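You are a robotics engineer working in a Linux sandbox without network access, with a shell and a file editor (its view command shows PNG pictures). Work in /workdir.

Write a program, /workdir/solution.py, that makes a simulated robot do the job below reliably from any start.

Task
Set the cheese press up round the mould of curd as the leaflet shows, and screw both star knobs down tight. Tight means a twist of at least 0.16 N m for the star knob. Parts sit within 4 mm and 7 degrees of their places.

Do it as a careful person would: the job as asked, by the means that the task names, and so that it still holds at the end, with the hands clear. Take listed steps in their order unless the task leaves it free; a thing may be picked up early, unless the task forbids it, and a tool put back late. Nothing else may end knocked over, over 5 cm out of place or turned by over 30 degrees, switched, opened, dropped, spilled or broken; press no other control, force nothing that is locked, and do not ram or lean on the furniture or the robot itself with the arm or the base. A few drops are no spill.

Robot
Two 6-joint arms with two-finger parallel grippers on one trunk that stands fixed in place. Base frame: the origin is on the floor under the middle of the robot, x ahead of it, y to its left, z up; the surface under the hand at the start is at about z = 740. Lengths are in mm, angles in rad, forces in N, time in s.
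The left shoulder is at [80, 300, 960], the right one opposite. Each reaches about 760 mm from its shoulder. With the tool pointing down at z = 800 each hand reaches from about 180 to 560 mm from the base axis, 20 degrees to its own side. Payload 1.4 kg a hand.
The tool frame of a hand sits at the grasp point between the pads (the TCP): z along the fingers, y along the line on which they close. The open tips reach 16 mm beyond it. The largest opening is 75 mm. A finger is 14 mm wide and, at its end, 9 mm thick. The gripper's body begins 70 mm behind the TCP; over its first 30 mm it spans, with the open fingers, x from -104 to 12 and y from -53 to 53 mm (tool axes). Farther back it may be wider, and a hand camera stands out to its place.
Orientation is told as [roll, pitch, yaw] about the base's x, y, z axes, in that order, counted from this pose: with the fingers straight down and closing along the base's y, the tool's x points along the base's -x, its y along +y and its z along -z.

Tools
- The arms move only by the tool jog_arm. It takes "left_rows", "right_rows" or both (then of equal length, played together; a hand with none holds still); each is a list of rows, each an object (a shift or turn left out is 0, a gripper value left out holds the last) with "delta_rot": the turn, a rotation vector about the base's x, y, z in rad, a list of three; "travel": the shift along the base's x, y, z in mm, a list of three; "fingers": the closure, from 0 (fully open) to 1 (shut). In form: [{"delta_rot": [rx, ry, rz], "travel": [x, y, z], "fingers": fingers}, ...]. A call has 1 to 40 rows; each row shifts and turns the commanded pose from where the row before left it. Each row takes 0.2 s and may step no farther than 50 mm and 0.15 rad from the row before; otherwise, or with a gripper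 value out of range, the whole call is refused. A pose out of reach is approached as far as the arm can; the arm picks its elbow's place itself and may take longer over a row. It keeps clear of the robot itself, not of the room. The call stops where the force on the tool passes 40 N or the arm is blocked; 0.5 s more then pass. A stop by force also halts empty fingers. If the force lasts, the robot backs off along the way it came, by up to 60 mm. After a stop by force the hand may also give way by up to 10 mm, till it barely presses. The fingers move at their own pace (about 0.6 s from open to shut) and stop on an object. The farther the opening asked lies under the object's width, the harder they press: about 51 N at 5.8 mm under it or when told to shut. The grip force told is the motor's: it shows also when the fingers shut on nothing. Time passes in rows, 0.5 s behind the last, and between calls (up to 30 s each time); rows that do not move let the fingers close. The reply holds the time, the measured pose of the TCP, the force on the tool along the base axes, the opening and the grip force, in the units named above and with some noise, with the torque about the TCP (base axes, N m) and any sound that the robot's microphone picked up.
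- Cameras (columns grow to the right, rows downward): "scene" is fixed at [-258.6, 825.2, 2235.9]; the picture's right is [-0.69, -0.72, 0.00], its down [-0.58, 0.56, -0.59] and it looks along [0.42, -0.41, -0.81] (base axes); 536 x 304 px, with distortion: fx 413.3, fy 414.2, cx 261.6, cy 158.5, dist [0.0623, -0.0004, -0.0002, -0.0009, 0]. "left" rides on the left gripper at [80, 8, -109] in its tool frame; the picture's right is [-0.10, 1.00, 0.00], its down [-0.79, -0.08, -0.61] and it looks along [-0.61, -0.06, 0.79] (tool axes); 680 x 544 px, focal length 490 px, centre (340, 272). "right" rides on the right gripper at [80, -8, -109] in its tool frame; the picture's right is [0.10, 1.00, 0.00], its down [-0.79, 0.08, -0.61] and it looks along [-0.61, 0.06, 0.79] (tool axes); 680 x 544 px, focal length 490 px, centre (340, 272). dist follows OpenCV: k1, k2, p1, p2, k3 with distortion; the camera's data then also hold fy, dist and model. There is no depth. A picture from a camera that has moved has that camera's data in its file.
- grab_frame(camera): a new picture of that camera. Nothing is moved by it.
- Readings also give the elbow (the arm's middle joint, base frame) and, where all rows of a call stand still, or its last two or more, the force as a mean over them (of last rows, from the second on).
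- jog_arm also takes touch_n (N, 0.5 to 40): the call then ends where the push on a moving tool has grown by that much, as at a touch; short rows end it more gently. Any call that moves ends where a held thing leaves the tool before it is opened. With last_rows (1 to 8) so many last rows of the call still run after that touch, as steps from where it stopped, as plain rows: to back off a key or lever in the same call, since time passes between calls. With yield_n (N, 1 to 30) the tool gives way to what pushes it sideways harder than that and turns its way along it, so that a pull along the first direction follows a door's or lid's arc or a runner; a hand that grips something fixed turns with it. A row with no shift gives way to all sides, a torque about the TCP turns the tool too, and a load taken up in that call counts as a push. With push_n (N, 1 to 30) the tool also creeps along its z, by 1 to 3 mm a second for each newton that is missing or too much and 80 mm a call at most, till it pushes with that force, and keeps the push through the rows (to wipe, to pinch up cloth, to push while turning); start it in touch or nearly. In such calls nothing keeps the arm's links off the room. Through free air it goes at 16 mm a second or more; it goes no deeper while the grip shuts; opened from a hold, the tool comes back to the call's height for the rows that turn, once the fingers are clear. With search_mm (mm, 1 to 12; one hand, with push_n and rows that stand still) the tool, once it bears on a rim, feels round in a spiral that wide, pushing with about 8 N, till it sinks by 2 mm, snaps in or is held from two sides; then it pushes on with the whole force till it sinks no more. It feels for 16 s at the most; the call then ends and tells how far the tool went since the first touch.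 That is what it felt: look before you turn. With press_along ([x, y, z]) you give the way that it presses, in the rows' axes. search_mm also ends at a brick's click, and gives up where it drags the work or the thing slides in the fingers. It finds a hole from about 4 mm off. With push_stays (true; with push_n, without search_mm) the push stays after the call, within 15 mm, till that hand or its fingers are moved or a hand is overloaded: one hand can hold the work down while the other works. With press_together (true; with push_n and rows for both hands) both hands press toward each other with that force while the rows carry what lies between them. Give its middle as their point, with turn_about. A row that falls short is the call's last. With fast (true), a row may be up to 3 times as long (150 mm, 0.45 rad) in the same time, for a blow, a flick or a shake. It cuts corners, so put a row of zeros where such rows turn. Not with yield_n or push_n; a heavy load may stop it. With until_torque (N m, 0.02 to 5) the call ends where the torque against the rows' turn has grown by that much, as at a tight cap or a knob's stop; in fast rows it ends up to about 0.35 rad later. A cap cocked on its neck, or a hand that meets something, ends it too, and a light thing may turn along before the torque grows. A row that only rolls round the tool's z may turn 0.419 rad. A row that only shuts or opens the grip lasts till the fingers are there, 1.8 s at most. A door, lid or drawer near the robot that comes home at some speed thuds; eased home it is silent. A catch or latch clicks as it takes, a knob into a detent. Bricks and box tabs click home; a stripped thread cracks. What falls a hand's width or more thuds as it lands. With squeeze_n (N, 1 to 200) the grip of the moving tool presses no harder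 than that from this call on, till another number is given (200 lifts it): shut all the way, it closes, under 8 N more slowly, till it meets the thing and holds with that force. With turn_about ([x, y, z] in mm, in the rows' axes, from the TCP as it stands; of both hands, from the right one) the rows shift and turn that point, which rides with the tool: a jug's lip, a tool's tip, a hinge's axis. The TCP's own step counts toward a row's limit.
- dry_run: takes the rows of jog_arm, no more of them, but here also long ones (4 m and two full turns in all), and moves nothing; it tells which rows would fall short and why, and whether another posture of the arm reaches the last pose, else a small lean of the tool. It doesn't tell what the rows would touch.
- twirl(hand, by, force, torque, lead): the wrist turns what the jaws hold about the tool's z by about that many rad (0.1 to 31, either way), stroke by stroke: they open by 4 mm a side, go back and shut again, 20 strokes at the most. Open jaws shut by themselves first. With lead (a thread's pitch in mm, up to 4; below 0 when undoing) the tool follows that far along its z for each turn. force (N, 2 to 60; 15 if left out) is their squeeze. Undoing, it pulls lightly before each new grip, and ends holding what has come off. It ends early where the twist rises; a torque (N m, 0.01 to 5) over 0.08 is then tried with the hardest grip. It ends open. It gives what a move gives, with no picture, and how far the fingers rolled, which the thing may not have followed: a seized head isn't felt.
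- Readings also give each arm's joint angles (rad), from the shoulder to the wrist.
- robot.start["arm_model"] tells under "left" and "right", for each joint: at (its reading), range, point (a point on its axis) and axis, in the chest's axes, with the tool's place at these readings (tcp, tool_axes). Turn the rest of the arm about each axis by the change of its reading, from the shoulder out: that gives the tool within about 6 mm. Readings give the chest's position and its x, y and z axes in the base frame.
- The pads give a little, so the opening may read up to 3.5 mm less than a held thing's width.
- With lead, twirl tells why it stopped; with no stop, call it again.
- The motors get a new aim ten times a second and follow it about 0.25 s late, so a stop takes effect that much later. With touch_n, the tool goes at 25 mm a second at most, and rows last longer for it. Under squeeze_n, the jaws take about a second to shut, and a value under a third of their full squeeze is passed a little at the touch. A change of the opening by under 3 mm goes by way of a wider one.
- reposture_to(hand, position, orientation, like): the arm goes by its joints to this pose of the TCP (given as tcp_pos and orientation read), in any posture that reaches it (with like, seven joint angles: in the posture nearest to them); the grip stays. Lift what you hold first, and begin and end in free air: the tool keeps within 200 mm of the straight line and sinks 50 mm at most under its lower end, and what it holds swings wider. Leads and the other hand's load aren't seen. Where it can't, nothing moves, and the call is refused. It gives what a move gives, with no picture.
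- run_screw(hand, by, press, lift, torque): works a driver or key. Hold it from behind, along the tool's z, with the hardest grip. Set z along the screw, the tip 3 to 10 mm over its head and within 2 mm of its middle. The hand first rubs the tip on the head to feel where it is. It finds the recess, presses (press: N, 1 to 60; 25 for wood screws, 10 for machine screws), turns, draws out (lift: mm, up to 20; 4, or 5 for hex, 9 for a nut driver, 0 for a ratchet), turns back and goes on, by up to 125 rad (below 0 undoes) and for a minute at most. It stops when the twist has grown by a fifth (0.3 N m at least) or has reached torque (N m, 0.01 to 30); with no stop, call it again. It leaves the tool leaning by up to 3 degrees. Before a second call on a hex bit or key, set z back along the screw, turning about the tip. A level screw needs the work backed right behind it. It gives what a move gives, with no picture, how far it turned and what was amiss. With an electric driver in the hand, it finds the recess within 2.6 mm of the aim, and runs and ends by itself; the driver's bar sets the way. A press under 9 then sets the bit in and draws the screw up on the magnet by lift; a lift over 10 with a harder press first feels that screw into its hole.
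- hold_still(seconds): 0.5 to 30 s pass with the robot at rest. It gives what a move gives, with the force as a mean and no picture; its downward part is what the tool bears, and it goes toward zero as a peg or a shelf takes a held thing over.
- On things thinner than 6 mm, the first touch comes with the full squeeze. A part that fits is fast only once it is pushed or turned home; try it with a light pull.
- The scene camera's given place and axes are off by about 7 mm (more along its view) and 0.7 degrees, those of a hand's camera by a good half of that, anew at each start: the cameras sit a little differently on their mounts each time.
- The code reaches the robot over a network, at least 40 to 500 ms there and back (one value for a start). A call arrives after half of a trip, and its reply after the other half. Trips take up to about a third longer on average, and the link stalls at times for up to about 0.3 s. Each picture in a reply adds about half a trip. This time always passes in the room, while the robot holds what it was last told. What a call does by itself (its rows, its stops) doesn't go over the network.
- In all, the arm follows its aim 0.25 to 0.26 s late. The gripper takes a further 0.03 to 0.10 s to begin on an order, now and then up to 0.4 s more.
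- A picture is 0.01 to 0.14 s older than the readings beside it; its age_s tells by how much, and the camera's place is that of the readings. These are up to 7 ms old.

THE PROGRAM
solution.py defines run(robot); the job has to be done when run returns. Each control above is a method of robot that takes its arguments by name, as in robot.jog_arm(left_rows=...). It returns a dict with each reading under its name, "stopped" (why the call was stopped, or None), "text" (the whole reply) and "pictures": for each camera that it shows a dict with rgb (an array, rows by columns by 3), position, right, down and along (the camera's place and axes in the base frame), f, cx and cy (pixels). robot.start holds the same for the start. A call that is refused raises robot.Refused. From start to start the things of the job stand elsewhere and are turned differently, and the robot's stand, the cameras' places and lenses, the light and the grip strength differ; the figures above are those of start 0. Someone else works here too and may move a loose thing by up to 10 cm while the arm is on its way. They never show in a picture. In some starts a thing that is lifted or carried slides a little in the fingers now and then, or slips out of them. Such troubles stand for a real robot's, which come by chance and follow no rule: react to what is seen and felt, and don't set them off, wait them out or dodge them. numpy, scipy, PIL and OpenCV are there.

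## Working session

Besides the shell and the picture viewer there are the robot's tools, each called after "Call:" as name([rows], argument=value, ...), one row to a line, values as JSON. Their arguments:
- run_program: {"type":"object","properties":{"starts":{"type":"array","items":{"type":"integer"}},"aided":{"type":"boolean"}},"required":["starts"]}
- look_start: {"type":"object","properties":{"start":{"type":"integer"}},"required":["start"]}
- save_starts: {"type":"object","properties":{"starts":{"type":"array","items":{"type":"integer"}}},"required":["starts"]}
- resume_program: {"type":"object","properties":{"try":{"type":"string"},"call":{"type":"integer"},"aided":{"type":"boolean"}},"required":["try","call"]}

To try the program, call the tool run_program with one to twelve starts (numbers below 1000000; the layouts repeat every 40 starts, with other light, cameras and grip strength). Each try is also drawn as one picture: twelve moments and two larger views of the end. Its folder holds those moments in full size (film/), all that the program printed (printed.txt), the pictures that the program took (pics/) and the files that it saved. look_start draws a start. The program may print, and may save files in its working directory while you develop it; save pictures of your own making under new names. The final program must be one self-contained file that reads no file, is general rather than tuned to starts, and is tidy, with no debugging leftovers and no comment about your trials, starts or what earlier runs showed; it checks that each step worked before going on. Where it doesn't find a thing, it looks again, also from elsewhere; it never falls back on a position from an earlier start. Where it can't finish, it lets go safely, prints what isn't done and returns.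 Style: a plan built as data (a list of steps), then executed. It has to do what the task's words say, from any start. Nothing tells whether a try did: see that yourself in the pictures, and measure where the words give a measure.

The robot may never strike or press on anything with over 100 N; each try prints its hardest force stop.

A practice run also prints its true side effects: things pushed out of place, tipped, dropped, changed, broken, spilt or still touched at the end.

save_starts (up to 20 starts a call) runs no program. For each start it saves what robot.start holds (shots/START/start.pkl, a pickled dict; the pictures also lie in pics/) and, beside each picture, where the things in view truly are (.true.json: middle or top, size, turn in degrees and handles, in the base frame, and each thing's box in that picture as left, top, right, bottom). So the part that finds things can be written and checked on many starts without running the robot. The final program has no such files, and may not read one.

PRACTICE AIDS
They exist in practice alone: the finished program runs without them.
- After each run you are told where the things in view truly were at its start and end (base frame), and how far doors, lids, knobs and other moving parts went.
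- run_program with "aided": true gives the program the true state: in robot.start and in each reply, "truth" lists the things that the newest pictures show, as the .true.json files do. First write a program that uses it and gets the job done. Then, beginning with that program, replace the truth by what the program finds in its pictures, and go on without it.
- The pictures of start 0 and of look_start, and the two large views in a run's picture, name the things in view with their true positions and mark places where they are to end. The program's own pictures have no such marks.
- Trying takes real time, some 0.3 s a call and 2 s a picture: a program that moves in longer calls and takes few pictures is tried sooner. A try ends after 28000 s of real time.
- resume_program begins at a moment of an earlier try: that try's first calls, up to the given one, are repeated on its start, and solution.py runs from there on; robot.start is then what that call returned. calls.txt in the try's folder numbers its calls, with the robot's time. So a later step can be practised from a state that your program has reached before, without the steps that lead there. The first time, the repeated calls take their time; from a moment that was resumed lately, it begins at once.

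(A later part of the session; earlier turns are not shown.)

View /workdir/dev/m1.png

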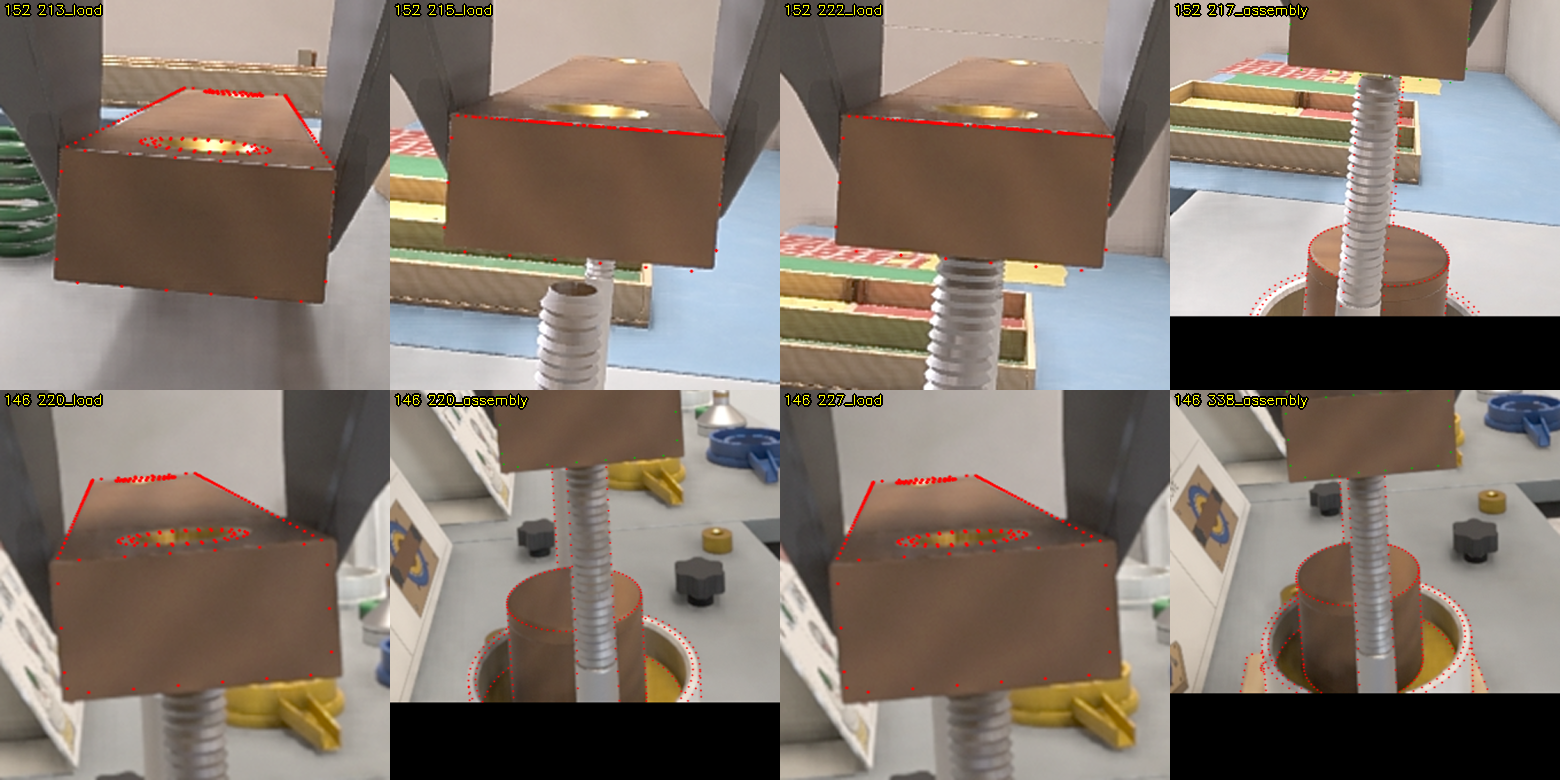

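```bash
cd /workdir; wc -l src/*.py; cat src/i_hand.py
```

```text
  200 src/a_kin.py
  176 src/b_shapes.py
  116 src/c_parts.py
  184 src/d_vision.py
  115 src/e_calib.py
   78 src/f_find.py
  149 src/g_room.py
  253 src/h_plan.py
  132 src/i_hand.py
  443 src/j_job.py
 1846 total


# ---------------------------------------------------------------- one arm

class Hand:
    """An arm with its gripper and camera. Its poses are those that the tool truly has."""

    def __init__(self, robot, side, room):
        self.robot, self.side, self.room = robot, side, room
        self.note(robot.start)
        self.model = ArmModel(side)
        self.grey = table_grey(robot.start["pictures"][side]["rgb"])
        self.load = self.held = None  # the thing in the grip, and its pose in the tool's frame
        self.grip = None  # the tool's pose on that thing, as it was planned
        self.rest = Pose(np.array([330, 390 * SIDES[side], 1010.0]), tool_axes(0, 20 * DEG))

    def note(self, reply):
        axes = Rotation.from_euler("xyz", reply[self.side + "_orientation"]).as_matrix() @ FINGERS_DOWN
        self.reading = Pose(np.array(reply[self.side + "_tcp_pos"], float), axes)
        self.joints, self.opening = joints_for(self.side, self.reading), reply[self.side + "_gripper_width"]

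    @property
    def pose(self):
        return self.model.true_tool(self.joints)

    def view_of(self, picture):
        return View(picture, self.model, self.joints, self.opening, self.grey)

    def look(self):
        return self.view_of(self.robot.grab_frame(camera=self.side)["pictures"][self.side])

    def jog(self, rows, **options):
        """Plays rows; returns why they were stopped, if they were."""
        for first in range(0, len(rows), 40):
            try:
                reply = self.robot.jog_arm(**{self.side + "_rows": rows[first:first + 40]}, **options)
            except self.robot.Refused as refusal:
                raise Trouble(f"a move of the {self.side} hand was refused: {refusal}") from refusal
            self.note(reply)
            if self.load and (self.opening < 0.4 * self.load.part.width or "left the tool" in (reply["stopped"] or "")):
                self.lose_load()
            if reply["stopped"]:
                return reply["stopped"]
        return None

    def lose_load(self):
        thing, self.load = self.load, None
        self.room.things.remove(thing)
        self.room.lost[thing.part] = (self.pose @ self.held).p * LEVEL + UP * TABLE
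        raise Trouble(f"the {thing.part.name} slipped out of the {self.side} hand")

    def rows(self, poses, since=None):
        """Rows through the poses. They count from where the tool is, which makes up for its lag, or from since."""
        aims = forward(self.side, self.model.joints(stacked([since or self.pose, *poses])))[0]
        return [{"travel": (aims.p[k + 1] - aims.p[k]).tolist(), "delta_rot": rotvec(aims.R[k + 1] @ aims.R[k].T).tolist()}
                for k in range(len(poses))]

    def push(self, *corners, step=30, **options):
        """Moves through the corners; returns why it stopped early, if it did."""
        poses = [pose for a, b in zip([self.pose, *corners], corners) for pose in [*a.way_to(b, step, 0.11), b]]
        return self.jog(self.rows(poses), **options)

    def creep(self, goal, step=4, patience=14):
        """Moves gently up or down the vertical through goal, from which something may keep it; returns the miss.

        The joints' friction lets the tool drift, so each step is aimed afresh. Once the tool has been held back by
        patience in all, it eases off.
        """
        strain, way = np.zeros(6), UP * np.sign(self.pose.p[2] - goal.p[2])
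        while (self.pose.p - goal.p) @ way > 1.5:
            aim = goal.shifted(way * max((self.pose.p - goal.p) @ way - step, -1))
            if self.push(aim, step=4, touch_n=15):
                break
            strain, miss = strain + self.model.joints(aim) - self.joints, self.pose.p - goal.p
            if self.off(self.model.true_tool(self.joints + strain)) > patience:
                self.push(self.model.true_tool(self.joints - 0.7 * strain))
                return miss
        return self.pose.p - goal.p

    def sweep(self, arc, opening, pace=0.14, **options):
        """Sets the fingers and follows an arc from its first pose on; returns why it stopped early, if it did."""
        poses = [pose for a, b in zip(arc, arc[1:]) for pose in a.way_to(b, 30, pace)]
        return self.jog([{"fingers": 1 - opening / 75}, *self.rows(poses, arc[0]), {}], **options)

    def off(self, pose):
        return np.linalg.norm(pose.p - self.pose.p)

    def at_height(self, z):
        return self.pose.shifted(UP * (z - self.pose.p[2]))

    def move(self, *corners, **options):
        """Moves through free air."""
        stopped = self.push(*corners, **options)
        for _ in range(2):
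            if not stopped and self.off(corners[-1]) > 7:
                self.push(corners[-1], touch_n=14)
        if stopped or self.off(corners[-1]) > 12:
            raise Trouble(f"the {self.side} hand was stopped: {stopped or 'something is in its way'}")

    def settle(self, pose, within):
        for _ in range(2):
            if self.off(pose) > within:
                self.move(pose)

    def open_to(self, opening, **options):
        return self.jog([{"fingers": 1 - opening / 75}, {}], **options)

    def travel(self, goal, opening=None):
        """Takes the hand and its load to a pose by a way that touches nothing."""
        balls = hand_balls(self.side, self.opening)
        if self.load:
            balls = with_load(balls, self.load.part, self.held)
        corners = route(self.model, self.pose, goal, balls, self.room.obstacles(self.load) + [TABLE_TOP])
        if not corners:
            raise Trouble(f"the {self.side} hand has no clear way")
        self.move(*corners, step=25 if self.load else 38)
        if opening and not self.load and abs(opening - self.opening) > 1:
            self.open_to(opening)

    def look_at(self, point, yaw, tilt, distance, roll=0.0, without=None):
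        """A view of a point, as near as may be from the wished direction; None if the arm has none."""
        for tool in islice(viewpoints(self.model, self.room, point, yaw, tilt, distance, roll, without), 3):
            try:
                self.travel(tool, 75)
                return self.look()
            except Trouble:
                continue
        return None

    def park(self):
        if self.off(self.rest) > 30:
            self.travel(self.rest)
```

```bash
cd /workdir; cat src/j_job.py
```

```text
# ---------------------------------------------------------------- the job

def rod_name(at):
    return {0: "", 1: " on the left rod", -1: " on the right rod"}[np.sign(at[1])]


@dataclass
class Fit:
    """A step that brings one part to its place, given in the press's frame."""
    part: Part
    seat: float  # the height of its underside when it is home
    entry: float  # the height from which on it is guided
    at: tuple = (0, 0)
    yaw: float = 0.0
    play: tuple = (3.2, 5.5, 3.5 * DEG)  # how far it may be off sideways and in height, and lean

    @property
    def rise(self):
        return self.entry - self.seat

    def __str__(self):
        return f"fit the {self.part.name}{rod_name(self.at)}"

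    def attempt(self, job):
        return job.bring(self)


@dataclass
class Tighten:
    """A step that screws one knob down."""
    at: tuple
    seat: float = 199.5
    pitch: float = 2.1
    torque: float = 0.3

    def __str__(self):
        return f"tighten the knob{rod_name(self.at)}"

    def attempt(self, job):
        return job.screw_down(self)


# Until the knobs hold it, the bar can rock on the block, and with it all that is on the rods.
ROCKING = (6, 13, 12 * DEG)
PLAN = [
    Fit(TRAY, seat=22, entry=36),
    Fit(MOULD, seat=27, entry=45),
    Fit(FOLLOWER, seat=80, entry=105),
    Fit(BLOCK, seat=91, entry=126),
    Fit(BAR, seat=BLOCK_TOP, entry=ROD_TOP, yaw=90 * DEG, play=ROCKING),
    *[Fit(SPRING, seat=151, entry=ROD_TOP, at=at, play=ROCKING) for at in RODS],
    *[Fit(COLLAR, seat=183, entry=ROD_TOP, at=at, play=ROCKING) for at in RODS],
    *[Fit(KNOB, seat=209, entry=ROD_TOP + 1, at=at, play=(6, 6, 6 * DEG)) for at in RODS],
    *[Tighten(at) for at in RODS],
]
PARTS = (MOULD, TRAY, BAR, FOLLOWER, BLOCK, KNOB, COLLAR, SPRING)
# Where the press is looked for, as long as nothing like it has been seen
PRESS_AIMS = [(450, 0), (400, 60), (520, -60), (400, -80), (520, 80)]
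# Heading toward the robot's middle, tilt and roll (all in degrees), and distance
PRESS_VIEWS = [(35, 20, 0, 420), (0, 20, 0, 380), (65, 10, 0, 360), (35, 35, 20, 350), (20, 5, -25, 350),
               (70, 30, -15, 400), (50, 25, 10, 470)]
# Points of the table in the press's frame, y toward the hand's own side
SURVEY = [(-60, 200), (110, 230), (110, 360), (-70, 360), (-150, 40)]
# Where the tries at fitting a part are aimed: along and across the tool's heading
AIMS = [(0, 0), (-2.5, 0), (3, 0), (0, 3), (0, -3)]
RELEASE = 2.0  # parts are let go this far above their seats, as a hand that bears down pushes them off centre


def tool_for(hand, near, goal):
    """The tool pose, turned about like near, that holds the load upright at goal."""
    axes = near.R @ hand.held.R
    yaw = heading(turn(np.cross(axes[:, 2], UP)) @ axes[:, 0])
    if hand.load.part is BAR:
        yaw += wrap(heading(goal.R[:, 0]) - yaw, np.pi)
    return Pose(goal.p, yawed(yaw)) @ hand.held.inverse()


class Job:
    def __init__(self, robot):
        self.robot, self.room = robot, Room()
        self.hands = {side: Hand(robot, side, self.room) for side in SIDES}
        self.models = {side: hand.model for side, hand in self.hands.items()}
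        self.tried = []  # the manners in which the part of the present step was carried

    def use(self, side):
        """The hand of one side, with the other one out of its way."""
        for hand in self.hands.values():
            if hand.side != side:
                hand.park()
        return self.hands[side]

    # ---- finding things

    def calibrate_arm(self, hand, fingers, sightings):
        """Adds one camera's sightings of the press and of its fingers; returns how well all sightings agree."""
        room, sign, count = self.room, SIDES[hand.side], 0
        aims = cycle([upright(*at) for at in PRESS_AIMS])
        aim = room.press or next(aims)
        for yaw, tilt, roll, distance in PRESS_VIEWS * 2:
            view = count < 5 and hand.look_at(aim.p + UP * 22, -sign * yaw * DEG, tilt * DEG, distance, sign * roll * DEG)
            if not view:
                continue
            if len(fingers) < 2:
                fingers = fingers + sight_fingers(view)
            rough = find_board(view) or room.press
            seen = rough and sight_press(view, rough)
            if seen:
                sightings += [seen] + [found for found in fingers if found not in sightings]
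                room.press, misses = calibrate(list(self.models.values()), sightings, room.press or rough)
                aim, count = room.press, count + 1
            elif not count:
                aim = rough if rough and np.linalg.norm(rough.p - aim.p) > 25 else next(aims)
        if count < 3 or not fingers:
            raise Trouble(f"the {hand.side} camera did not find the press and its own fingers")
        return misses

    def get_bearings(self):
        """Finds the press and the leaflet, and calibrates both arms on the press."""
        room, models, sightings = self.room, list(self.models.values()), []
        fingers = {side: sight_fingers(hand.view_of(self.robot.start["pictures"][side]))
                   for side, hand in self.hands.items()}
        for hand in self.hands.values():
            hand.move(Pose(hand.pose.p + UP * 115, tool_axes(heading(-hand.pose.R[:, 0]), 18 * DEG)))
        for side in SIDES:
            misses = self.calibrate_arm(self.use(side), fingers[side], sightings)
        room.press = calibrate(models, [seen for seen, miss in zip(sightings, misses) if miss < 3.5], room.press)[0]
        views = [seen.view for seen in sightings if seen.of_press]
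        for view in views:
            view.place()
        frontal = sorted(views, key=lambda view: -view.camera.R[0, 2])[:3]
        room.fixtures = [STAND, Body(PRESS, room.press), Body(NEIGHBOURS, room.press),
                         Body(LEAFLET, find_leaflet(frontal, room.press))]
        for view in views[::2]:
            self.scan(view)

    def scan(self, view):
        for part in PARTS:
            self.room.update(view, part)

    def survey(self, done=lambda: False, swing=0.0):
        """Looks over the table on both sides of the press, from above all that may stand there."""
        for side in sorted(SIDES, key=lambda side: -self.hands[side].off(self.hands[side].rest)):
            for x, y in SURVEY:
                if not done():
                    point = self.room.press.world([x, y * SIDES[side], 20])
                    self.room.fixtures.append(UNSEEN_PARTS)
                    try:
                        view = self.use(side).look_at(point, heading(point - arm_base(side)) + swing, 5 * DEG, 330)
                    finally:
                        self.room.fixtures.pop()
                    if view:
                        self.scan(view)

    def look_closely(self, point, distance, without=None):
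        side = "left" if point[1] + 0.3 * self.room.press.p[1] > 0 else "right"
        view = self.use(side).look_at(point, heading(point - arm_base(side)), 5 * DEG, distance, without=without)
        if view:
            self.scan(view)

    def find(self, step):
        """The loose thing for a step, freshly measured from close by."""
        part, room = step.part, self.room
        if part in room.lost:
            self.look_closely(room.lost.pop(part), 320)
        for swing in (0, 40, -40, 0):
            if not room.loose(part):
                self.survey(lambda: room.loose(part), swing * DEG)
            if room.loose(part):
                thing = min(room.loose(part), key=lambda thing: thing.doubt * 20 - np.sign(step.at[1]) * thing.pose.p[1])
                if thing.pose.p[2] < TABLE + 10:
                    self.look_closely(thing.pose.p + UP * part.height / 2, 220 + part.radius, thing)
                if thing in room.things:
                    return thing
        raise Trouble(f"no {part.name} was found")

    # ---- measuring at close range

    def sight_load(self, hand, view):
        """Measures how the load sits in the fingers, where it may have slid or swung; tells whether it was seen."""
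        part, others = hand.load.part, self.room.in_sight(hand.load)
        pose, frame = view.tool @ hand.held, Pose(view.tool.world(PAD), view.tool.R)
        match = match_part(view, part, [pose], [3, 0.8, 3, 0.02, 0.05, 0.02], others, frame)
        if not match or match.score < 0.65:
            guesses = all_ways_round(part, pose.shifted(-UP * 5))
            slid = match_part(view, part, guesses, [8, 1, 8, 0.03, 0.2, 0.03], others, frame)
            match = slid if slid and (not match or slid.score > match.score + 0.06) else match
        if match:
            hand.held = view.tool.inverse() @ match.pose
        return bool(match)

    def sight_assembly(self, view, before=()):
        """How the press appears to be moved in a view, which is how far the arm's model is off there."""
        matches = fit_widely(view, Group(self.room.assembly()), [ORIGIN], [2.5] * 3 + [0.005] * 3, before, view.camera)
        best = max(matches, key=lambda match: match.merit)
        return best.pose if best.score > 0.35 else ORIGIN

    def sight_placed(self, view, thing, guess):
        """Where a thing near a guessed pose on the press is, in the room and as the view has it; None if unseen."""
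        part = thing.part
        shift = self.sight_assembly(view, [Body(part.shape, guess)])
        others = [Body(body.shape, shift @ body.pose) for body in self.room.in_sight(thing)]
        spread = [2.5, 2.5, 3, 0.03, 0.03, resting_spread(part, 2.5)[5]]
        match = match_part(view, part, all_ways_round(part, shift @ guess), spread, others)
        return match and (shift.inverse() @ match.pose, match.pose)

    # ---- handling things

    def take(self, hand, thing, option, lift):
        """Grips a thing and lifts it; tells whether it sits well in the fingers."""
        part, planned, tool = thing.part, thing.pose, option.tool
        hand.travel(tool.shifted(option.way_out), wide_open(part))
        for reach in (7, 2.5):
            match = match_part(hand.look().between_fingers(), part, all_ways_round(part, thing.pose),
                               resting_spread(part, reach), self.room.in_sight(thing))
            if match and np.linalg.norm(match.pose.p - thing.pose.p) < 2.3 * reach:
                thing.pose, tool = match.pose, option.tool.shifted(match.pose.p - planned.p)
                if 0 < part.period <= np.pi:
                    tool = tool.swung(wrap(rotvec(match.pose.R @ planned.R.T)[2], part.period), match.pose.p)
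            elif hand.off(tool) > 20:
                thing.doubt += 4
                raise Trouble(f"the {part.name} is not where it was")
            if hand.off(tool) > 20:
                hand.move(tool.shifted(0.7 * option.way_out), tool, step=10)
            else:
                hand.settle(tool, 1.6)
        hand.open_to(0, squeeze_n=200)
        if not 0.4 * part.width < hand.opening < part.width + 6:
            hand.open_to(wide_open(part))
            hand.move(option.tool.shifted(option.way_out))
            raise Trouble(f"the fingers missed the {part.name}")
        hand.load, hand.held, hand.grip = thing, hand.pose.inverse() @ thing.pose, planned.inverse() @ option.tool
        hand.held.p[1] = tool.local(thing.pose.p)[1]
        gripped = hand.held.local(PAD)
        hand.move(hand.pose.shifted(UP * lift), step=10)
        return self.sight_load(hand, hand.look().between_fingers()) and hand.held.local(PAD)[2] - gripped[2] < 7

    def let_go(self, hand, way_out, height):
        thing, hand.load = hand.load, None
        pose = hand.pose @ hand.held
        thing.pose = upright(*pose.p[:2], height, heading(pose.R[:, 0]))
        hand.open_to(KNOB_OPEN if thing.part is KNOB else just_open(thing.part))
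        hand.move(hand.pose.shifted(way_out), step=12)

    def option_for(self, hand, goal, rise):
        """The best way to leave the load at goal: as it now sits in the fingers, or else as it was to be gripped."""
        options = (best_option(hand.model, self.room, hand.load, goal, grip, rise + HOVER, False)
                   for grip in (hand.held.inverse(), hand.grip))
        return next(filter(None, options), None)

    def set_down(self, hand, spot, option):
        """Leaves the load at a spot where it stands freely."""
        hand.travel(tool_for(hand, option.tool, spot).shifted(UP * 16))
        self.sight_load(hand, hand.look().between_fingers())
        hand.creep(tool_for(hand, option.tool, spot), step=7, patience=26)
        self.let_go(hand, option.way_out, spot.p[2])

    def line_up(self, hand, near, goal, rise, aim):
        """Brings the load by sight down to just over its way in; returns the tool's pose for the load at goal."""
        across = unit(near.R[:, 1] * LEVEL)
        goal = goal.shifted(aim[0] * np.cross(across, UP) + aim[1] * across)
        hand.travel(tool_for(hand, near, goal).shifted(UP * (rise + HOVER)))
        for look in range(4):
            view = hand.look().between_fingers()
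            self.sight_load(hand, view)
            load = Body(hand.load.part.shape, view.tool @ hand.held)
            tool = tool_for(hand, near, self.sight_assembly(view, [load]) @ goal)
            entry = tool.shifted(UP * rise)
            off = hand.pose.p - entry.p
            if look and np.hypot(*off[:2]) < min(0.8 + off[2] / 4, 2.5) and lean(load.pose.R) < 1.5 * DEG:
                break
            if off[2] < 5 or np.hypot(*off[:2]) > 6:
                hand.move(hand.pose.shifted(UP * max(HOVER - off[2], 0)), entry.shifted(UP * HOVER))
            hand.creep(entry.shifted(UP * min(hand.pose.p[2] - entry.p[2] - 2, 6)), patience=30)
        return tool

    def lower(self, hand, tool, step):
        """Lowers a load that is lined up, a long way in two stages; tells whether it goes in."""
        if step.rise > 20:
            miss = hand.creep(tool.shifted(UP * (step.rise - 14)))
            self.sight_load(hand, hand.look().between_fingers())
            if miss[2] > 6 or np.hypot(*miss[:2]) > 6 or lean((hand.pose @ hand.held).R) > 8 * DEG:
                return False
        home = tool.shifted(UP * RELEASE)
        miss = hand.creep(home) if step.entry < ROD_TOP else hand.creep(hand.at_height(home.p[2]), step=70)
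        return RELEASE + miss[2] < step.play[1]

    def insert(self, hand, step, goal, option):
        """Lowers the load into its place and lets go of it."""
        for aim in AIMS:
            tool = self.line_up(hand, option.tool, goal, step.rise, aim)
            if self.lower(hand, tool, step):
                return self.let_go(hand, option.way_out, goal.p[2])
            hand.move(hand.at_height(tool.p[2] + step.rise + HOVER), step=10)
        raise Trouble(f"the {step.part.name} does not go in")

    def start_thread(self, hand, step, goal, option):
        """Sets a knob on its rod, gives it a first turn and lets go once a light pull shows that it has caught."""
        near = tool_for(hand, option.tool, goal)
        grip = upright(*goal.p, heading(near.R[:, 1]) - np.pi / 2).inverse() @ near
        yaws = turning_room(hand.model, self.room.obstacles(hand.load), goal.p, grip)
        if len(yaws) < 5:
            raise Trouble(f"the {hand.side} hand has no room to turn the knob")
        yaws = yaws[max(len(yaws) // 2 - 5, 0):][:11]
        for aim in AIMS:
            tool = self.line_up(hand, upright(*goal.p, yaws[0]) @ grip, goal, step.rise, aim)
            if np.hypot(*hand.creep(tool.shifted(-UP * 7), patience=9)[:2]) < 5:
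                start, axis = hand.pose, (hand.pose @ hand.held).p
                hand.sweep([start] + [start.swung(yaw - yaws[0], axis).shifted(-UP * 4) for yaw in yaws], 0)
                if hand.creep(hand.pose.shifted(UP * 20), step=20, patience=12)[2] < -15:
                    return self.let_go(hand, -hand.pose.R[:, 2] * 40, goal.p[2])
            hand.move(hand.at_height(tool.p[2] + step.rise + HOVER), step=10)
        raise Trouble("the knob does not catch the thread")

    def confirm(self, hand, thing, step, goal):
        """Looks whether a thing that was let go sits at goal, from other sides too if it does not seem to."""
        part, seen = thing.part, None
        guess = upright(*(goal.p + thing.pose.p) / 2, heading(thing.pose.R[:, 0]))
        facing = heading(goal.p - arm_base(hand.side))
        for swing, tilt in ((0, None), (0, 25), (30, 45), (-30, 10)):
            view = (hand.look_at(goal.p + UP * part.height, facing + swing * DEG, tilt * DEG, 230, without=thing)
                    if tilt else hand.look().between_fingers())
            seen = (view and self.sight_placed(view, thing, guess)) or seen
            if seen:
                thing.pose, thing.doubt, off = seen[0], 1, seen[0].p - goal.p
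                thing.fitted = all(np.less([np.hypot(*off[:2]), abs(off[2]), lean(thing.pose.R)], step.play))
                if thing.fitted:
                    return
        if seen:
            raise Trouble(f"the {part.name} does not sit right")
        self.room.things.remove(thing)
        self.room.lost[part] = goal.p * LEVEL + UP * TABLE
        raise Trouble(f"the {part.name} is not seen in its place")

    def bring(self, step):
        """Carries a part one stage on its way; tells whether it is in its place now."""
        goal, thing = self.room.press @ upright(*step.at, step.seat, step.yaw), self.find(step)
        in_press, rise = np.linalg.norm((thing.pose.p - goal.p)[:2]) < 20, step.rise + HOVER
        lift = max(goal.p[2] + rise - thing.pose.p[2], 10) if in_press else 27
        carry, end = plan_carry(self.models, self.room, thing, goal, lift, rise, self.tried)
        if not carry:
            thing.doubt += 3
            raise Trouble(f"no hand can bring the {step.part.name} to its place")
        hand = self.use(carry.side)
        if not self.take(hand, thing, carry.take, lift):
            raise Trouble(f"the {step.part.name} has slid in the fingers")
        self.tried.append(carry.manner)
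        if end is not goal:
            self.set_down(hand, end, self.option_for(hand, end, 8) or carry.leave)
            return False
        option = self.option_for(hand, goal, step.rise) or carry.leave
        (self.start_thread if step.part is KNOB else self.insert)(hand, step, goal, option)
        self.confirm(hand, thing, step, goal)
        return True

    # ---- screwing

    def sight_knob(self, hand, knob):
        """Measures a knob's height on its rod; returns its place as this hand sees it, or None."""
        knob.fitted = False
        seen = self.sight_placed(hand.look().between_fingers(), knob, knob.pose)
        knob.fitted = True
        if seen:
            knob.pose = upright(*seen[0].p, heading(seen[0].R[:, 0]))
        return seen and seen[1].p

    def screw_down(self, step):
        """Turns a knob stroke by stroke till it is down on its collar and twice withstands the full torque."""
        seat = self.room.press.world([*step.at, step.seat])
        knob = min((thing for thing in self.room.things if thing.part is KNOB and thing.fitted),
                   key=lambda thing: np.linalg.norm(thing.pose.p - seat))
        side, grip, yaws = plan_strokes(self.models, self.room, knob)
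        if not yaws:
            raise Trouble("no hand has room to turn the knob")
        hand, stalls, advance = self.use(side), 0, step.pitch * (yaws[0] - yaws[-1]) / (2 * np.pi)
        hand.travel(upright(*knob.pose.p + UP * 20, yaws[0]) @ grip, KNOB_OPEN)
        place, stopped = knob.pose.p, None
        for stroke in range(int(24 / advance)):
            if stroke % 3 == 0 or stopped:
                seen = self.sight_knob(hand, knob)
                place = place if seen is None else seen
            left = knob.pose.p[2] - seat[2]
            if stalls >= 2 and left < 5:
                hand.move(hand.pose.shifted(UP * 22))
                return True
            arc = [upright(*place, yaw) @ grip for yaw in yaws]
            hand.settle(arc[0], 2.2)
            stopped = hand.sweep(arc, 0, 0.07 if left < 4.5 else 0.14, until_torque=step.torque, squeeze_n=30)
            if stopped:
                turned_to = np.argmin([np.linalg.norm(pose.R - hand.pose.R) for pose in arc])
                arc = [*arc[:max(turned_to, 1)], hand.pose]
            else:
                place, knob.pose = place - UP * advance, knob.pose.shifted(-UP * min(advance, max(left, 0)))
            stalls = stalls + 1 if stopped and "torque" in stopped and len(arc) < 5 else 0
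            hand.sweep(arc[::-1], KNOB_OPEN)
        raise Trouble("the knob does not come tight")

    # ---- the steps

    def put_back(self):
        """Sets whatever a hand still holds down where it lay, or on a free spot; tells whether both are empty."""
        for hand in self.hands.values():
            if hand.load:
                home = upright(*hand.load.pose.p[:2], yaw=heading(hand.load.pose.R[:, 0]))
                for spot in [home] * int(hand.load.pose.p[2] < TABLE + 10) + free_spots(self.room, hand.load):
                    option = hand.load and self.option_for(hand, spot, 4)
                    if option:
                        with suppress(Trouble):
                            self.set_down(hand, spot, option)
        return not any(hand.load for hand in self.hands.values())

    def do(self, step):
        self.tried = []
        for _ in range(8):
            try:
                if self.put_back() and step.attempt(self):
                    return
            except Trouble as trouble:
                print(f"While trying to {step}: {trouble}.")
        raise Trouble(f"it was not possible to {step}")

    def stand_back(self):
        self.put_back()
        for hand in self.hands.values():
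            with suppress(Trouble):
                if hand.load:
                    hand.creep(hand.at_height(TABLE), step=20, patience=26)
                    self.let_go(hand, UP * BACK_OFF, (hand.pose @ hand.held).p[2])
                hand.park()


def run(robot):
    job, done = Job(robot), 0
    try:
        job.get_bearings()
        job.survey()
        for step in PLAN:
            job.do(step)
            done += 1
    except Trouble as trouble:
        print(f"Giving up: {trouble}. Not done: {'; '.join(map(str, PLAN[done:]))}.")
    job.stand_back()
```

```bash
cd /workdir; cat src/b_shapes.py src/c_parts.py
```

```text
# ---------------------------------------------------------------- solids and their visible edges

def signed_distance(*excess):
    """The distance to a solid, from how far points lie beyond each of its bounds."""
    excess = np.array(excess)
    return np.minimum(excess.max(0), 0) + np.sqrt((np.maximum(excess, 0) ** 2).sum(0))


def span_between(start, way, low, high):
    """Where rays enter and leave a layer, as fractions of their way."""
    way = np.where(np.abs(way) < 1e-6, 1e-6, way)
    a, b = (low + 0.2 - start) / way, (high - 0.2 - start) / way
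    return np.minimum(a, b), np.maximum(a, b)


def span_in_circle(start, way, radius):
    a, b = (way ** 2).sum(1) + 1e-9, way @ start
    half = np.sqrt(np.maximum(b * b - a * (start @ start - radius ** 2), 0))
    return (-b - half) / a, (-b + half) / a


@dataclass
class Drum:
    """An upright cylinder, or with a bore a tube."""
    radius: float
    low: float
    high: float
    bore: float = 0.0
    at: tuple = (0.0, 0.0)

    @property
    def reach(self):
        return np.hypot(np.hypot(*self.at) + self.radius, self.high)

    def distance(self, points):
        r, z = np.hypot(points[:, 0] - self.at[0], points[:, 1] - self.at[1]), points[:, 2]
        across = np.maximum(r - self.radius, self.bore - r) if self.bore else r - self.radius
        return signed_distance(across, np.maximum(self.low - z, z - self.high))

    def hides(self, eye, points):
        way, start = points - eye, eye[:2] - self.at
        a, b = span_between(eye[2], way[:, 2], self.low, self.high)
        c, d = span_in_circle(start, way[:, :2], self.radius - 0.2)
        enter, leave = np.maximum(np.maximum(a, c), 0), np.minimum(np.minimum(b, d), 1)
        if not self.bore:
            return enter < leave
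        c, d = span_in_circle(start, way[:, :2], self.bore + 0.2)
        return (enter < leave) & ((enter < c) | (leave > d))


class Box:
    def __init__(self, low, high, frame=ORIGIN):
        self.low, self.high, self.frame = np.array(low, float), np.array(high, float), frame
        self.corners = frame.world(list(product(*zip(low, high))))
        self.reach = np.linalg.norm(self.corners, axis=1).max()

    def distance(self, points):
        points = self.frame.local(points)
        return signed_distance(*np.maximum(self.low - points, points - self.high).T)

    def hides(self, eye, points):
        a, b = span_between(self.frame.local(eye), (points - eye) @ self.frame.R, self.low, self.high)
        return np.maximum(a.max(1), 0) < np.minimum(b.min(1), 1)

    def edges(self, spacing=6.0):
        pairs = [[i, i | bit] for i in range(8) for bit in (1, 2, 4) if not i & bit]
        return np.vstack([path(self.corners[pair], spacing) for pair in pairs])


class Hull:
    """The convex solid round some points."""

    def __init__(self, points):
        self.faces, self.reach = ConvexHull(points).equations, np.linalg.norm(points, axis=1).max()

    def hides(self, eye, points):
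        outside, inward = self.faces[:, :3] @ eye + self.faces[:, 3], (eye - points) @ self.faces[:, :3].T
        crossing = outside / np.where(np.abs(inward) < 1e-9, 1e-9, inward)
        return np.where(inward > -1e-9, crossing, 0).max(1) < np.where(inward > -1e-9, 1, crossing).min(1).clip(max=1)


def path(corners, spacing=3.0, weight=1.0):
    """Edge samples along a polyline: rows of point, direction and weight."""
    corners, rows = np.array(corners, float), []
    for a, b in zip(corners, corners[1:]):
        n = int(np.ceil(np.linalg.norm(b - a) / spacing))
        rows.append(np.c_[a + np.outer(np.arange(n) + 0.5, b - a) / n, np.tile([*unit(b - a), weight], (n, 1))])
    return np.vstack(rows)


def ring(radius, z, at=(0, 0), weight=1.0):
    n = int(np.clip(3 * radius, 12, 72))
    a = np.arange(n) * 2 * np.pi / n
    return np.c_[at[0] + radius * np.cos(a), at[1] + radius * np.sin(a), np.full(n, z),
                 -np.sin(a), np.cos(a), np.zeros(n), np.full(n, weight)]


def flanks(drum, eye):
    """Edge samples along the two sides of a drum's silhouette."""
    toward = eye[:2] - drum.at
    half = np.arccos(min(drum.radius / np.linalg.norm(toward), 1))
    n = int(np.clip((drum.high - drum.low) / 2.5, 3, 36))
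    z = np.tile(drum.low + (drum.high - drum.low) * (np.arange(n) + 0.5) / n, 2)
    a = np.repeat(heading(toward) + np.array([-half, half]), n)
    return np.c_[drum.at + drum.radius * np.c_[np.cos(a), np.sin(a)], z, np.tile([0, 0, 1, 1], (2 * n, 1))]


class Shape:
    def __init__(self, solids, marks, rounds=()):
        self.solids, self.marks, self.rounds = solids, np.vstack([np.zeros((0, 7)), *marks]), rounds
        self.reach = max((solid.reach for solid in solids), default=0)

    def edges(self, eye):
        return np.vstack([self.marks] + [flanks(drum, eye) for drum in self.rounds])


class Coil(Shape):
    """A right-handed helix of round wire, of which only the silhouette counts."""

    def __init__(self, radius, wire, low, high, turns):
        super().__init__([Drum(radius, low + 3.5 * wire, high - 3.5 * wire)], [])
        a = np.linspace(0, 2 * np.pi * turns, int(36 * turns) + 1)
        self.line = np.c_[radius * np.cos(a), radius * np.sin(a), np.linspace(low + wire, high - wire, len(a))]
        self.along, self.wire = unit(np.gradient(self.line, axis=0)), wire

    def edges(self, eye):
        sight = self.line - eye
        aside = self.wire * unit(np.cross(self.along, sight))
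        aside, line = np.vstack([aside, -aside]), np.tile(self.line, (2, 1))
        misses = (sight ** 2).sum(1) - (unit(line + 1.5 * aside - eye) @ sight.T) ** 2
        outermost = misses.min(1) > 1.4 * self.wire ** 2
        return np.c_[line + aside, np.tile(self.along, (2, 1)), np.ones(len(line))][outermost]


class Star(Shape):
    """A head with six lobes on a hub."""

    def __init__(self, radius, hub, low, high):
        a = np.arange(37) * 10 * DEG
        self.rim = (radius - 2.4 * (1 - np.cos(6 * a)))[:, None] * np.c_[np.cos(a), np.sin(a)]
        self.low, self.high, hub = low, high, Drum(hub, 0, low)
        lobes = [Drum(4.6, low, high, at=at * (1 - 5 / radius)) for at in self.rim[:-1:6]]
        rims = [path(np.c_[self.rim, np.full(37, z)], 9) for z in (low, high)]
        super().__init__([hub, Drum(radius - 5, low, high), *lobes], [*rims, ring(hub.radius, 0)], [hub])

    def edges(self, eye):
        bearings = wrap(heading((self.rim - eye[:2]).T) - heading(-eye))
        sides = self.rim[[bearings.argmin(), bearings.argmax()]]
        return np.vstack([super().edges(eye)] + [path([(*at, self.low), (*at, self.high)], 2) for at in sides])


@dataclass
class Body:
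    shape: Shape
    pose: Pose

    def distance(self, points):
        points = self.pose.local(points)
        return np.min([solid.distance(points) for solid in self.shape.solids], axis=0)

    def hides(self, eye, points):
        eye, points = self.pose.local(eye), self.pose.local(points)
        return np.any([np.zeros(len(points))] + [solid.hides(eye, points) for solid in self.shape.solids], axis=0)


class Group:
    """Bodies that count as one shape."""

    def __init__(self, bodies):
        self.solids = bodies

    def edges(self, eye):
        rows = [(body.pose, body.shape.edges(body.pose.local(eye))) for body in self.solids]
        return np.vstack([np.c_[pose.world(e[:, :3]), e[:, 3:6] @ pose.R.T, e[:, 6]] for pose, e in rows])


# ---------------------------------------------------------------- the gripper, the press and its parts

FINGER_BACK = np.array([[6, 2.1, 15.6], [4.6, 7.8, -10.3], [6.1, 18.6, -40.2]])
FINGER_FRONT = np.array([[6, 0, 15.6], [-6.4, 0, 15.5], [-24.1, 0.5, -3.7], [-48, 1.6, -34.7]])


def both_fingers(points, opening):
    return [(np.asarray(points) + [0, opening / 2, 0]) * [1, sign, 1] for sign in (1, -1)]


def finger_shape(opening):
    return Shape([], [path(edge) for line in (FINGER_BACK, FINGER_FRONT) for edge in both_fingers(line, opening)])


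def gripper_pieces(side, opening):
    """Convex pieces that together cover what a hand's camera sees of its gripper."""
    tip = [*FINGER_BACK[:2], *FINGER_FRONT[:3]]
    root = [FINGER_BACK[1], FINGER_FRONT[2], (4.6, 0, -10.3), (-56, 1.9, -45), (7, 24, -53), (7, 24, -75), (7, 0, -75)]
    rack = np.array(list(product((8, -30), (opening / 2 - 37, opening / 2 + 24), (-60, -80))))
    return both_fingers(tip, opening) + both_fingers(root, opening) + [rack * [1, SIDES[side], 1]]


PALE_WOOD = ((28, 38), (0.26, 0.55), (0.45, 9))  # hue, saturation, brightness against the table's
BOARD = np.array([69.7, 112, 21.8])
RODS, ROD_TOP, BLOCK_TOP = [(0, 88), (0, -88)], 212.0, 133.0
PEGS, SCREWS = list(product((47.4, -47.4), repeat=2)), list(product((56, -56), (98, -98)))


def press_shape():
    board = Box(BOARD * [-1, -1, 0.1], BOARD)
    rods = [drum for at in RODS for drum in (Drum(4.9, 27, 160, at=at), Drum(4.6, 160, ROD_TOP, at=at))]
    flanges = [Drum(9, BOARD[2], 27, at=at) for at in RODS]
    pegs = [Drum(3.6, BOARD[2], 34, at=at) for at in PEGS]
    marks = [ring(r, z, at, 0.5) for r, z in ((9, 27), (3.3, ROD_TOP)) for at in RODS]
    marks += [ring(4, BOARD[2], at, 0.5) for at in SCREWS]
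    rounds = rods + [Drum(3.6, BOARD[2], 30, at=at) for at in PEGS]
    return Shape([board, *rods, *flanges, *pegs], [board.edges(), *marks], rounds)


PRESS = press_shape()


@dataclass(eq=False)
class Part:
    """A kind of loose part: how it looks and how it is held."""
    name: str
    shape: Shape
    radius: float
    height: float
    colour: tuple  # hue, saturation and brightness ranges
    patch: tuple  # half length, half width and height of the patch that has this colour
    period: float  # the turn after which it looks the same; 0 if it is round
    width: float  # between the pads
    grips: tuple  # where the pads' middle goes, for a tool that heads along the part's x
    count: int = 1

    @property
    def bulk(self):
        """The shape that the hands keep clear of."""
        return Shape([Drum(self.radius, 0, self.height)], []) if self.radius < 25 else self.shape


def tray_shape():
    wall = Drum(62, 0, 21.6, 58)
    ribs = [Box((45.3, -2, 5), (58, 2, 12.6), upright(0, 0, 0, k * 60 * DEG)) for k in range(6)]
    rings = [ring(62, 21.6), ring(58, 21.6), ring(62, 1.8, weight=0.4), ring(58, 5, weight=0.5)]
    return Shape([wall, Drum(62, 0, 5), *ribs], rings + [rib.edges(5) * [1, 1, 1, 1, 1, 1, 0.4] for rib in ribs], [wall])


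def mould_shape():
    wall = Drum(44, 0, 77.5, 40.3)
    rings = [ring(44, 77.5), ring(41.4, 77.5, weight=0.6), ring(44, 1.8), ring(40.3, 51, weight=0.4)]
    return Shape([wall, Drum(44, 0, 51)], rings, [wall])


def follower_shape():
    disc, stem = Drum(38.8, 0, 10.8), Drum(11.7, 10.8, 41.3)
    rings = [ring(38.8, 10.8), ring(38.8, 1.5), ring(11.7, 10.8), ring(7.2, 46)]
    return Shape([disc, stem, Drum(7.2, 10.8, 46)], rings, [disc, stem])


def bar_shape():
    bar = Box((-106, -17.8, 0), (106, 17.8, 17.7))
    return Shape([bar], [bar.edges()] + [ring(r, 17.7, at[::-1]) for at in RODS for r in (9.7, 7.8)])


def sleeve(radius, low, high, bore=0.0):
    drum = Drum(radius, low, high, bore)
    return Shape([drum], [ring(radius, low), ring(radius, high)] + [ring(bore, high)] * bool(bore), [drum])


def leaflet_shape():
    """An A3 sheet on a wedge, in the sheet's own frame, with the large picture of the press from above."""
    frames = [[(0, y0, z0), (0, y1, z0), (0, y1, z1), (0, y0, z1), (0, y0, z0)]
              for y0, y1, z0, z1 in ((-210, 210, 2, 297), (-155, -44, 12, 81))]
    return Shape([Box((0, -210, 0), (180, 210, 297))], [path(frames[0], 12), path(frames[1], 5)])


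LEAFLET, LEAFLET_LEAN = leaflet_shape(), Pose(np.zeros(3), turn([0, 27 * DEG, 0]))
DARK_WOOD, YELLOW = ((10, 28), (0.25, 0.7), (0.1, 9)), ((33, 58), (0.5, 1), (0.2, 9))
TRAY = Part("whey tray", tray_shape(), 62, 22, ((213, 236), (0.28, 1), (0.1, 9)), (62, 62, 14), 60 * DEG,
            4, ((-4, 60, 18.5), (-4, -60, 18.5)))
MOULD = Part("mould", mould_shape(), 44, 78, ((24, 56), (0.09, 0.3), (0.4, 9)), (38, 38, 66), 0,
             4, ((-2, 42, 70), (-2, -42, 70), (4, 41, 73), (4, -41, 73)))
FOLLOWER = Part("follower", follower_shape(), 39, 46, YELLOW, (39, 39, 8), 0, 22.5, ((0, 0, 35),))
BLOCK = Part("pusher block", sleeve(25.7, 0.5, 41.5), 26, 42, DARK_WOOD, (26, 26, 21), 0, 52, ((0, 0, 28), (0, 0, 34)))
BAR = Part("bar", bar_shape(), 108, 18, DARK_WOOD, (106, 18, 14), np.pi,
           36, ((0, 0, 14), (-30, 0, 14), (-55, 0, 14), (-85, 0, 14)))
SPRING = Part("spring", Coil(8.6, 1.65, -0.7, 32.7, 6), 11, 32, ((90, 170), (0.16, 1), (0.1, 9)), (11, 11, 16),
              2 * np.pi, 21, ((0, 0, 21), (-3, 0, 28)), count=2)
COLLAR = Part("collar", sleeve(14.4, 0, 15.8, 6.9), 14.5, 16, YELLOW, (14, 14, 8), 0,
              29, ((0, 0, 14), (-3, 0, 16)), count=2)
KNOB = Part("star knob", Star(21, 10.4, 12.3, 27.6), 21, 28, ((0, 360), (0, 0.35), (0, 0.68)), (19, 19, 20),
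            60 * DEG, 38, ((4, 0, 19), (0, 0, 23)), count=2)
```

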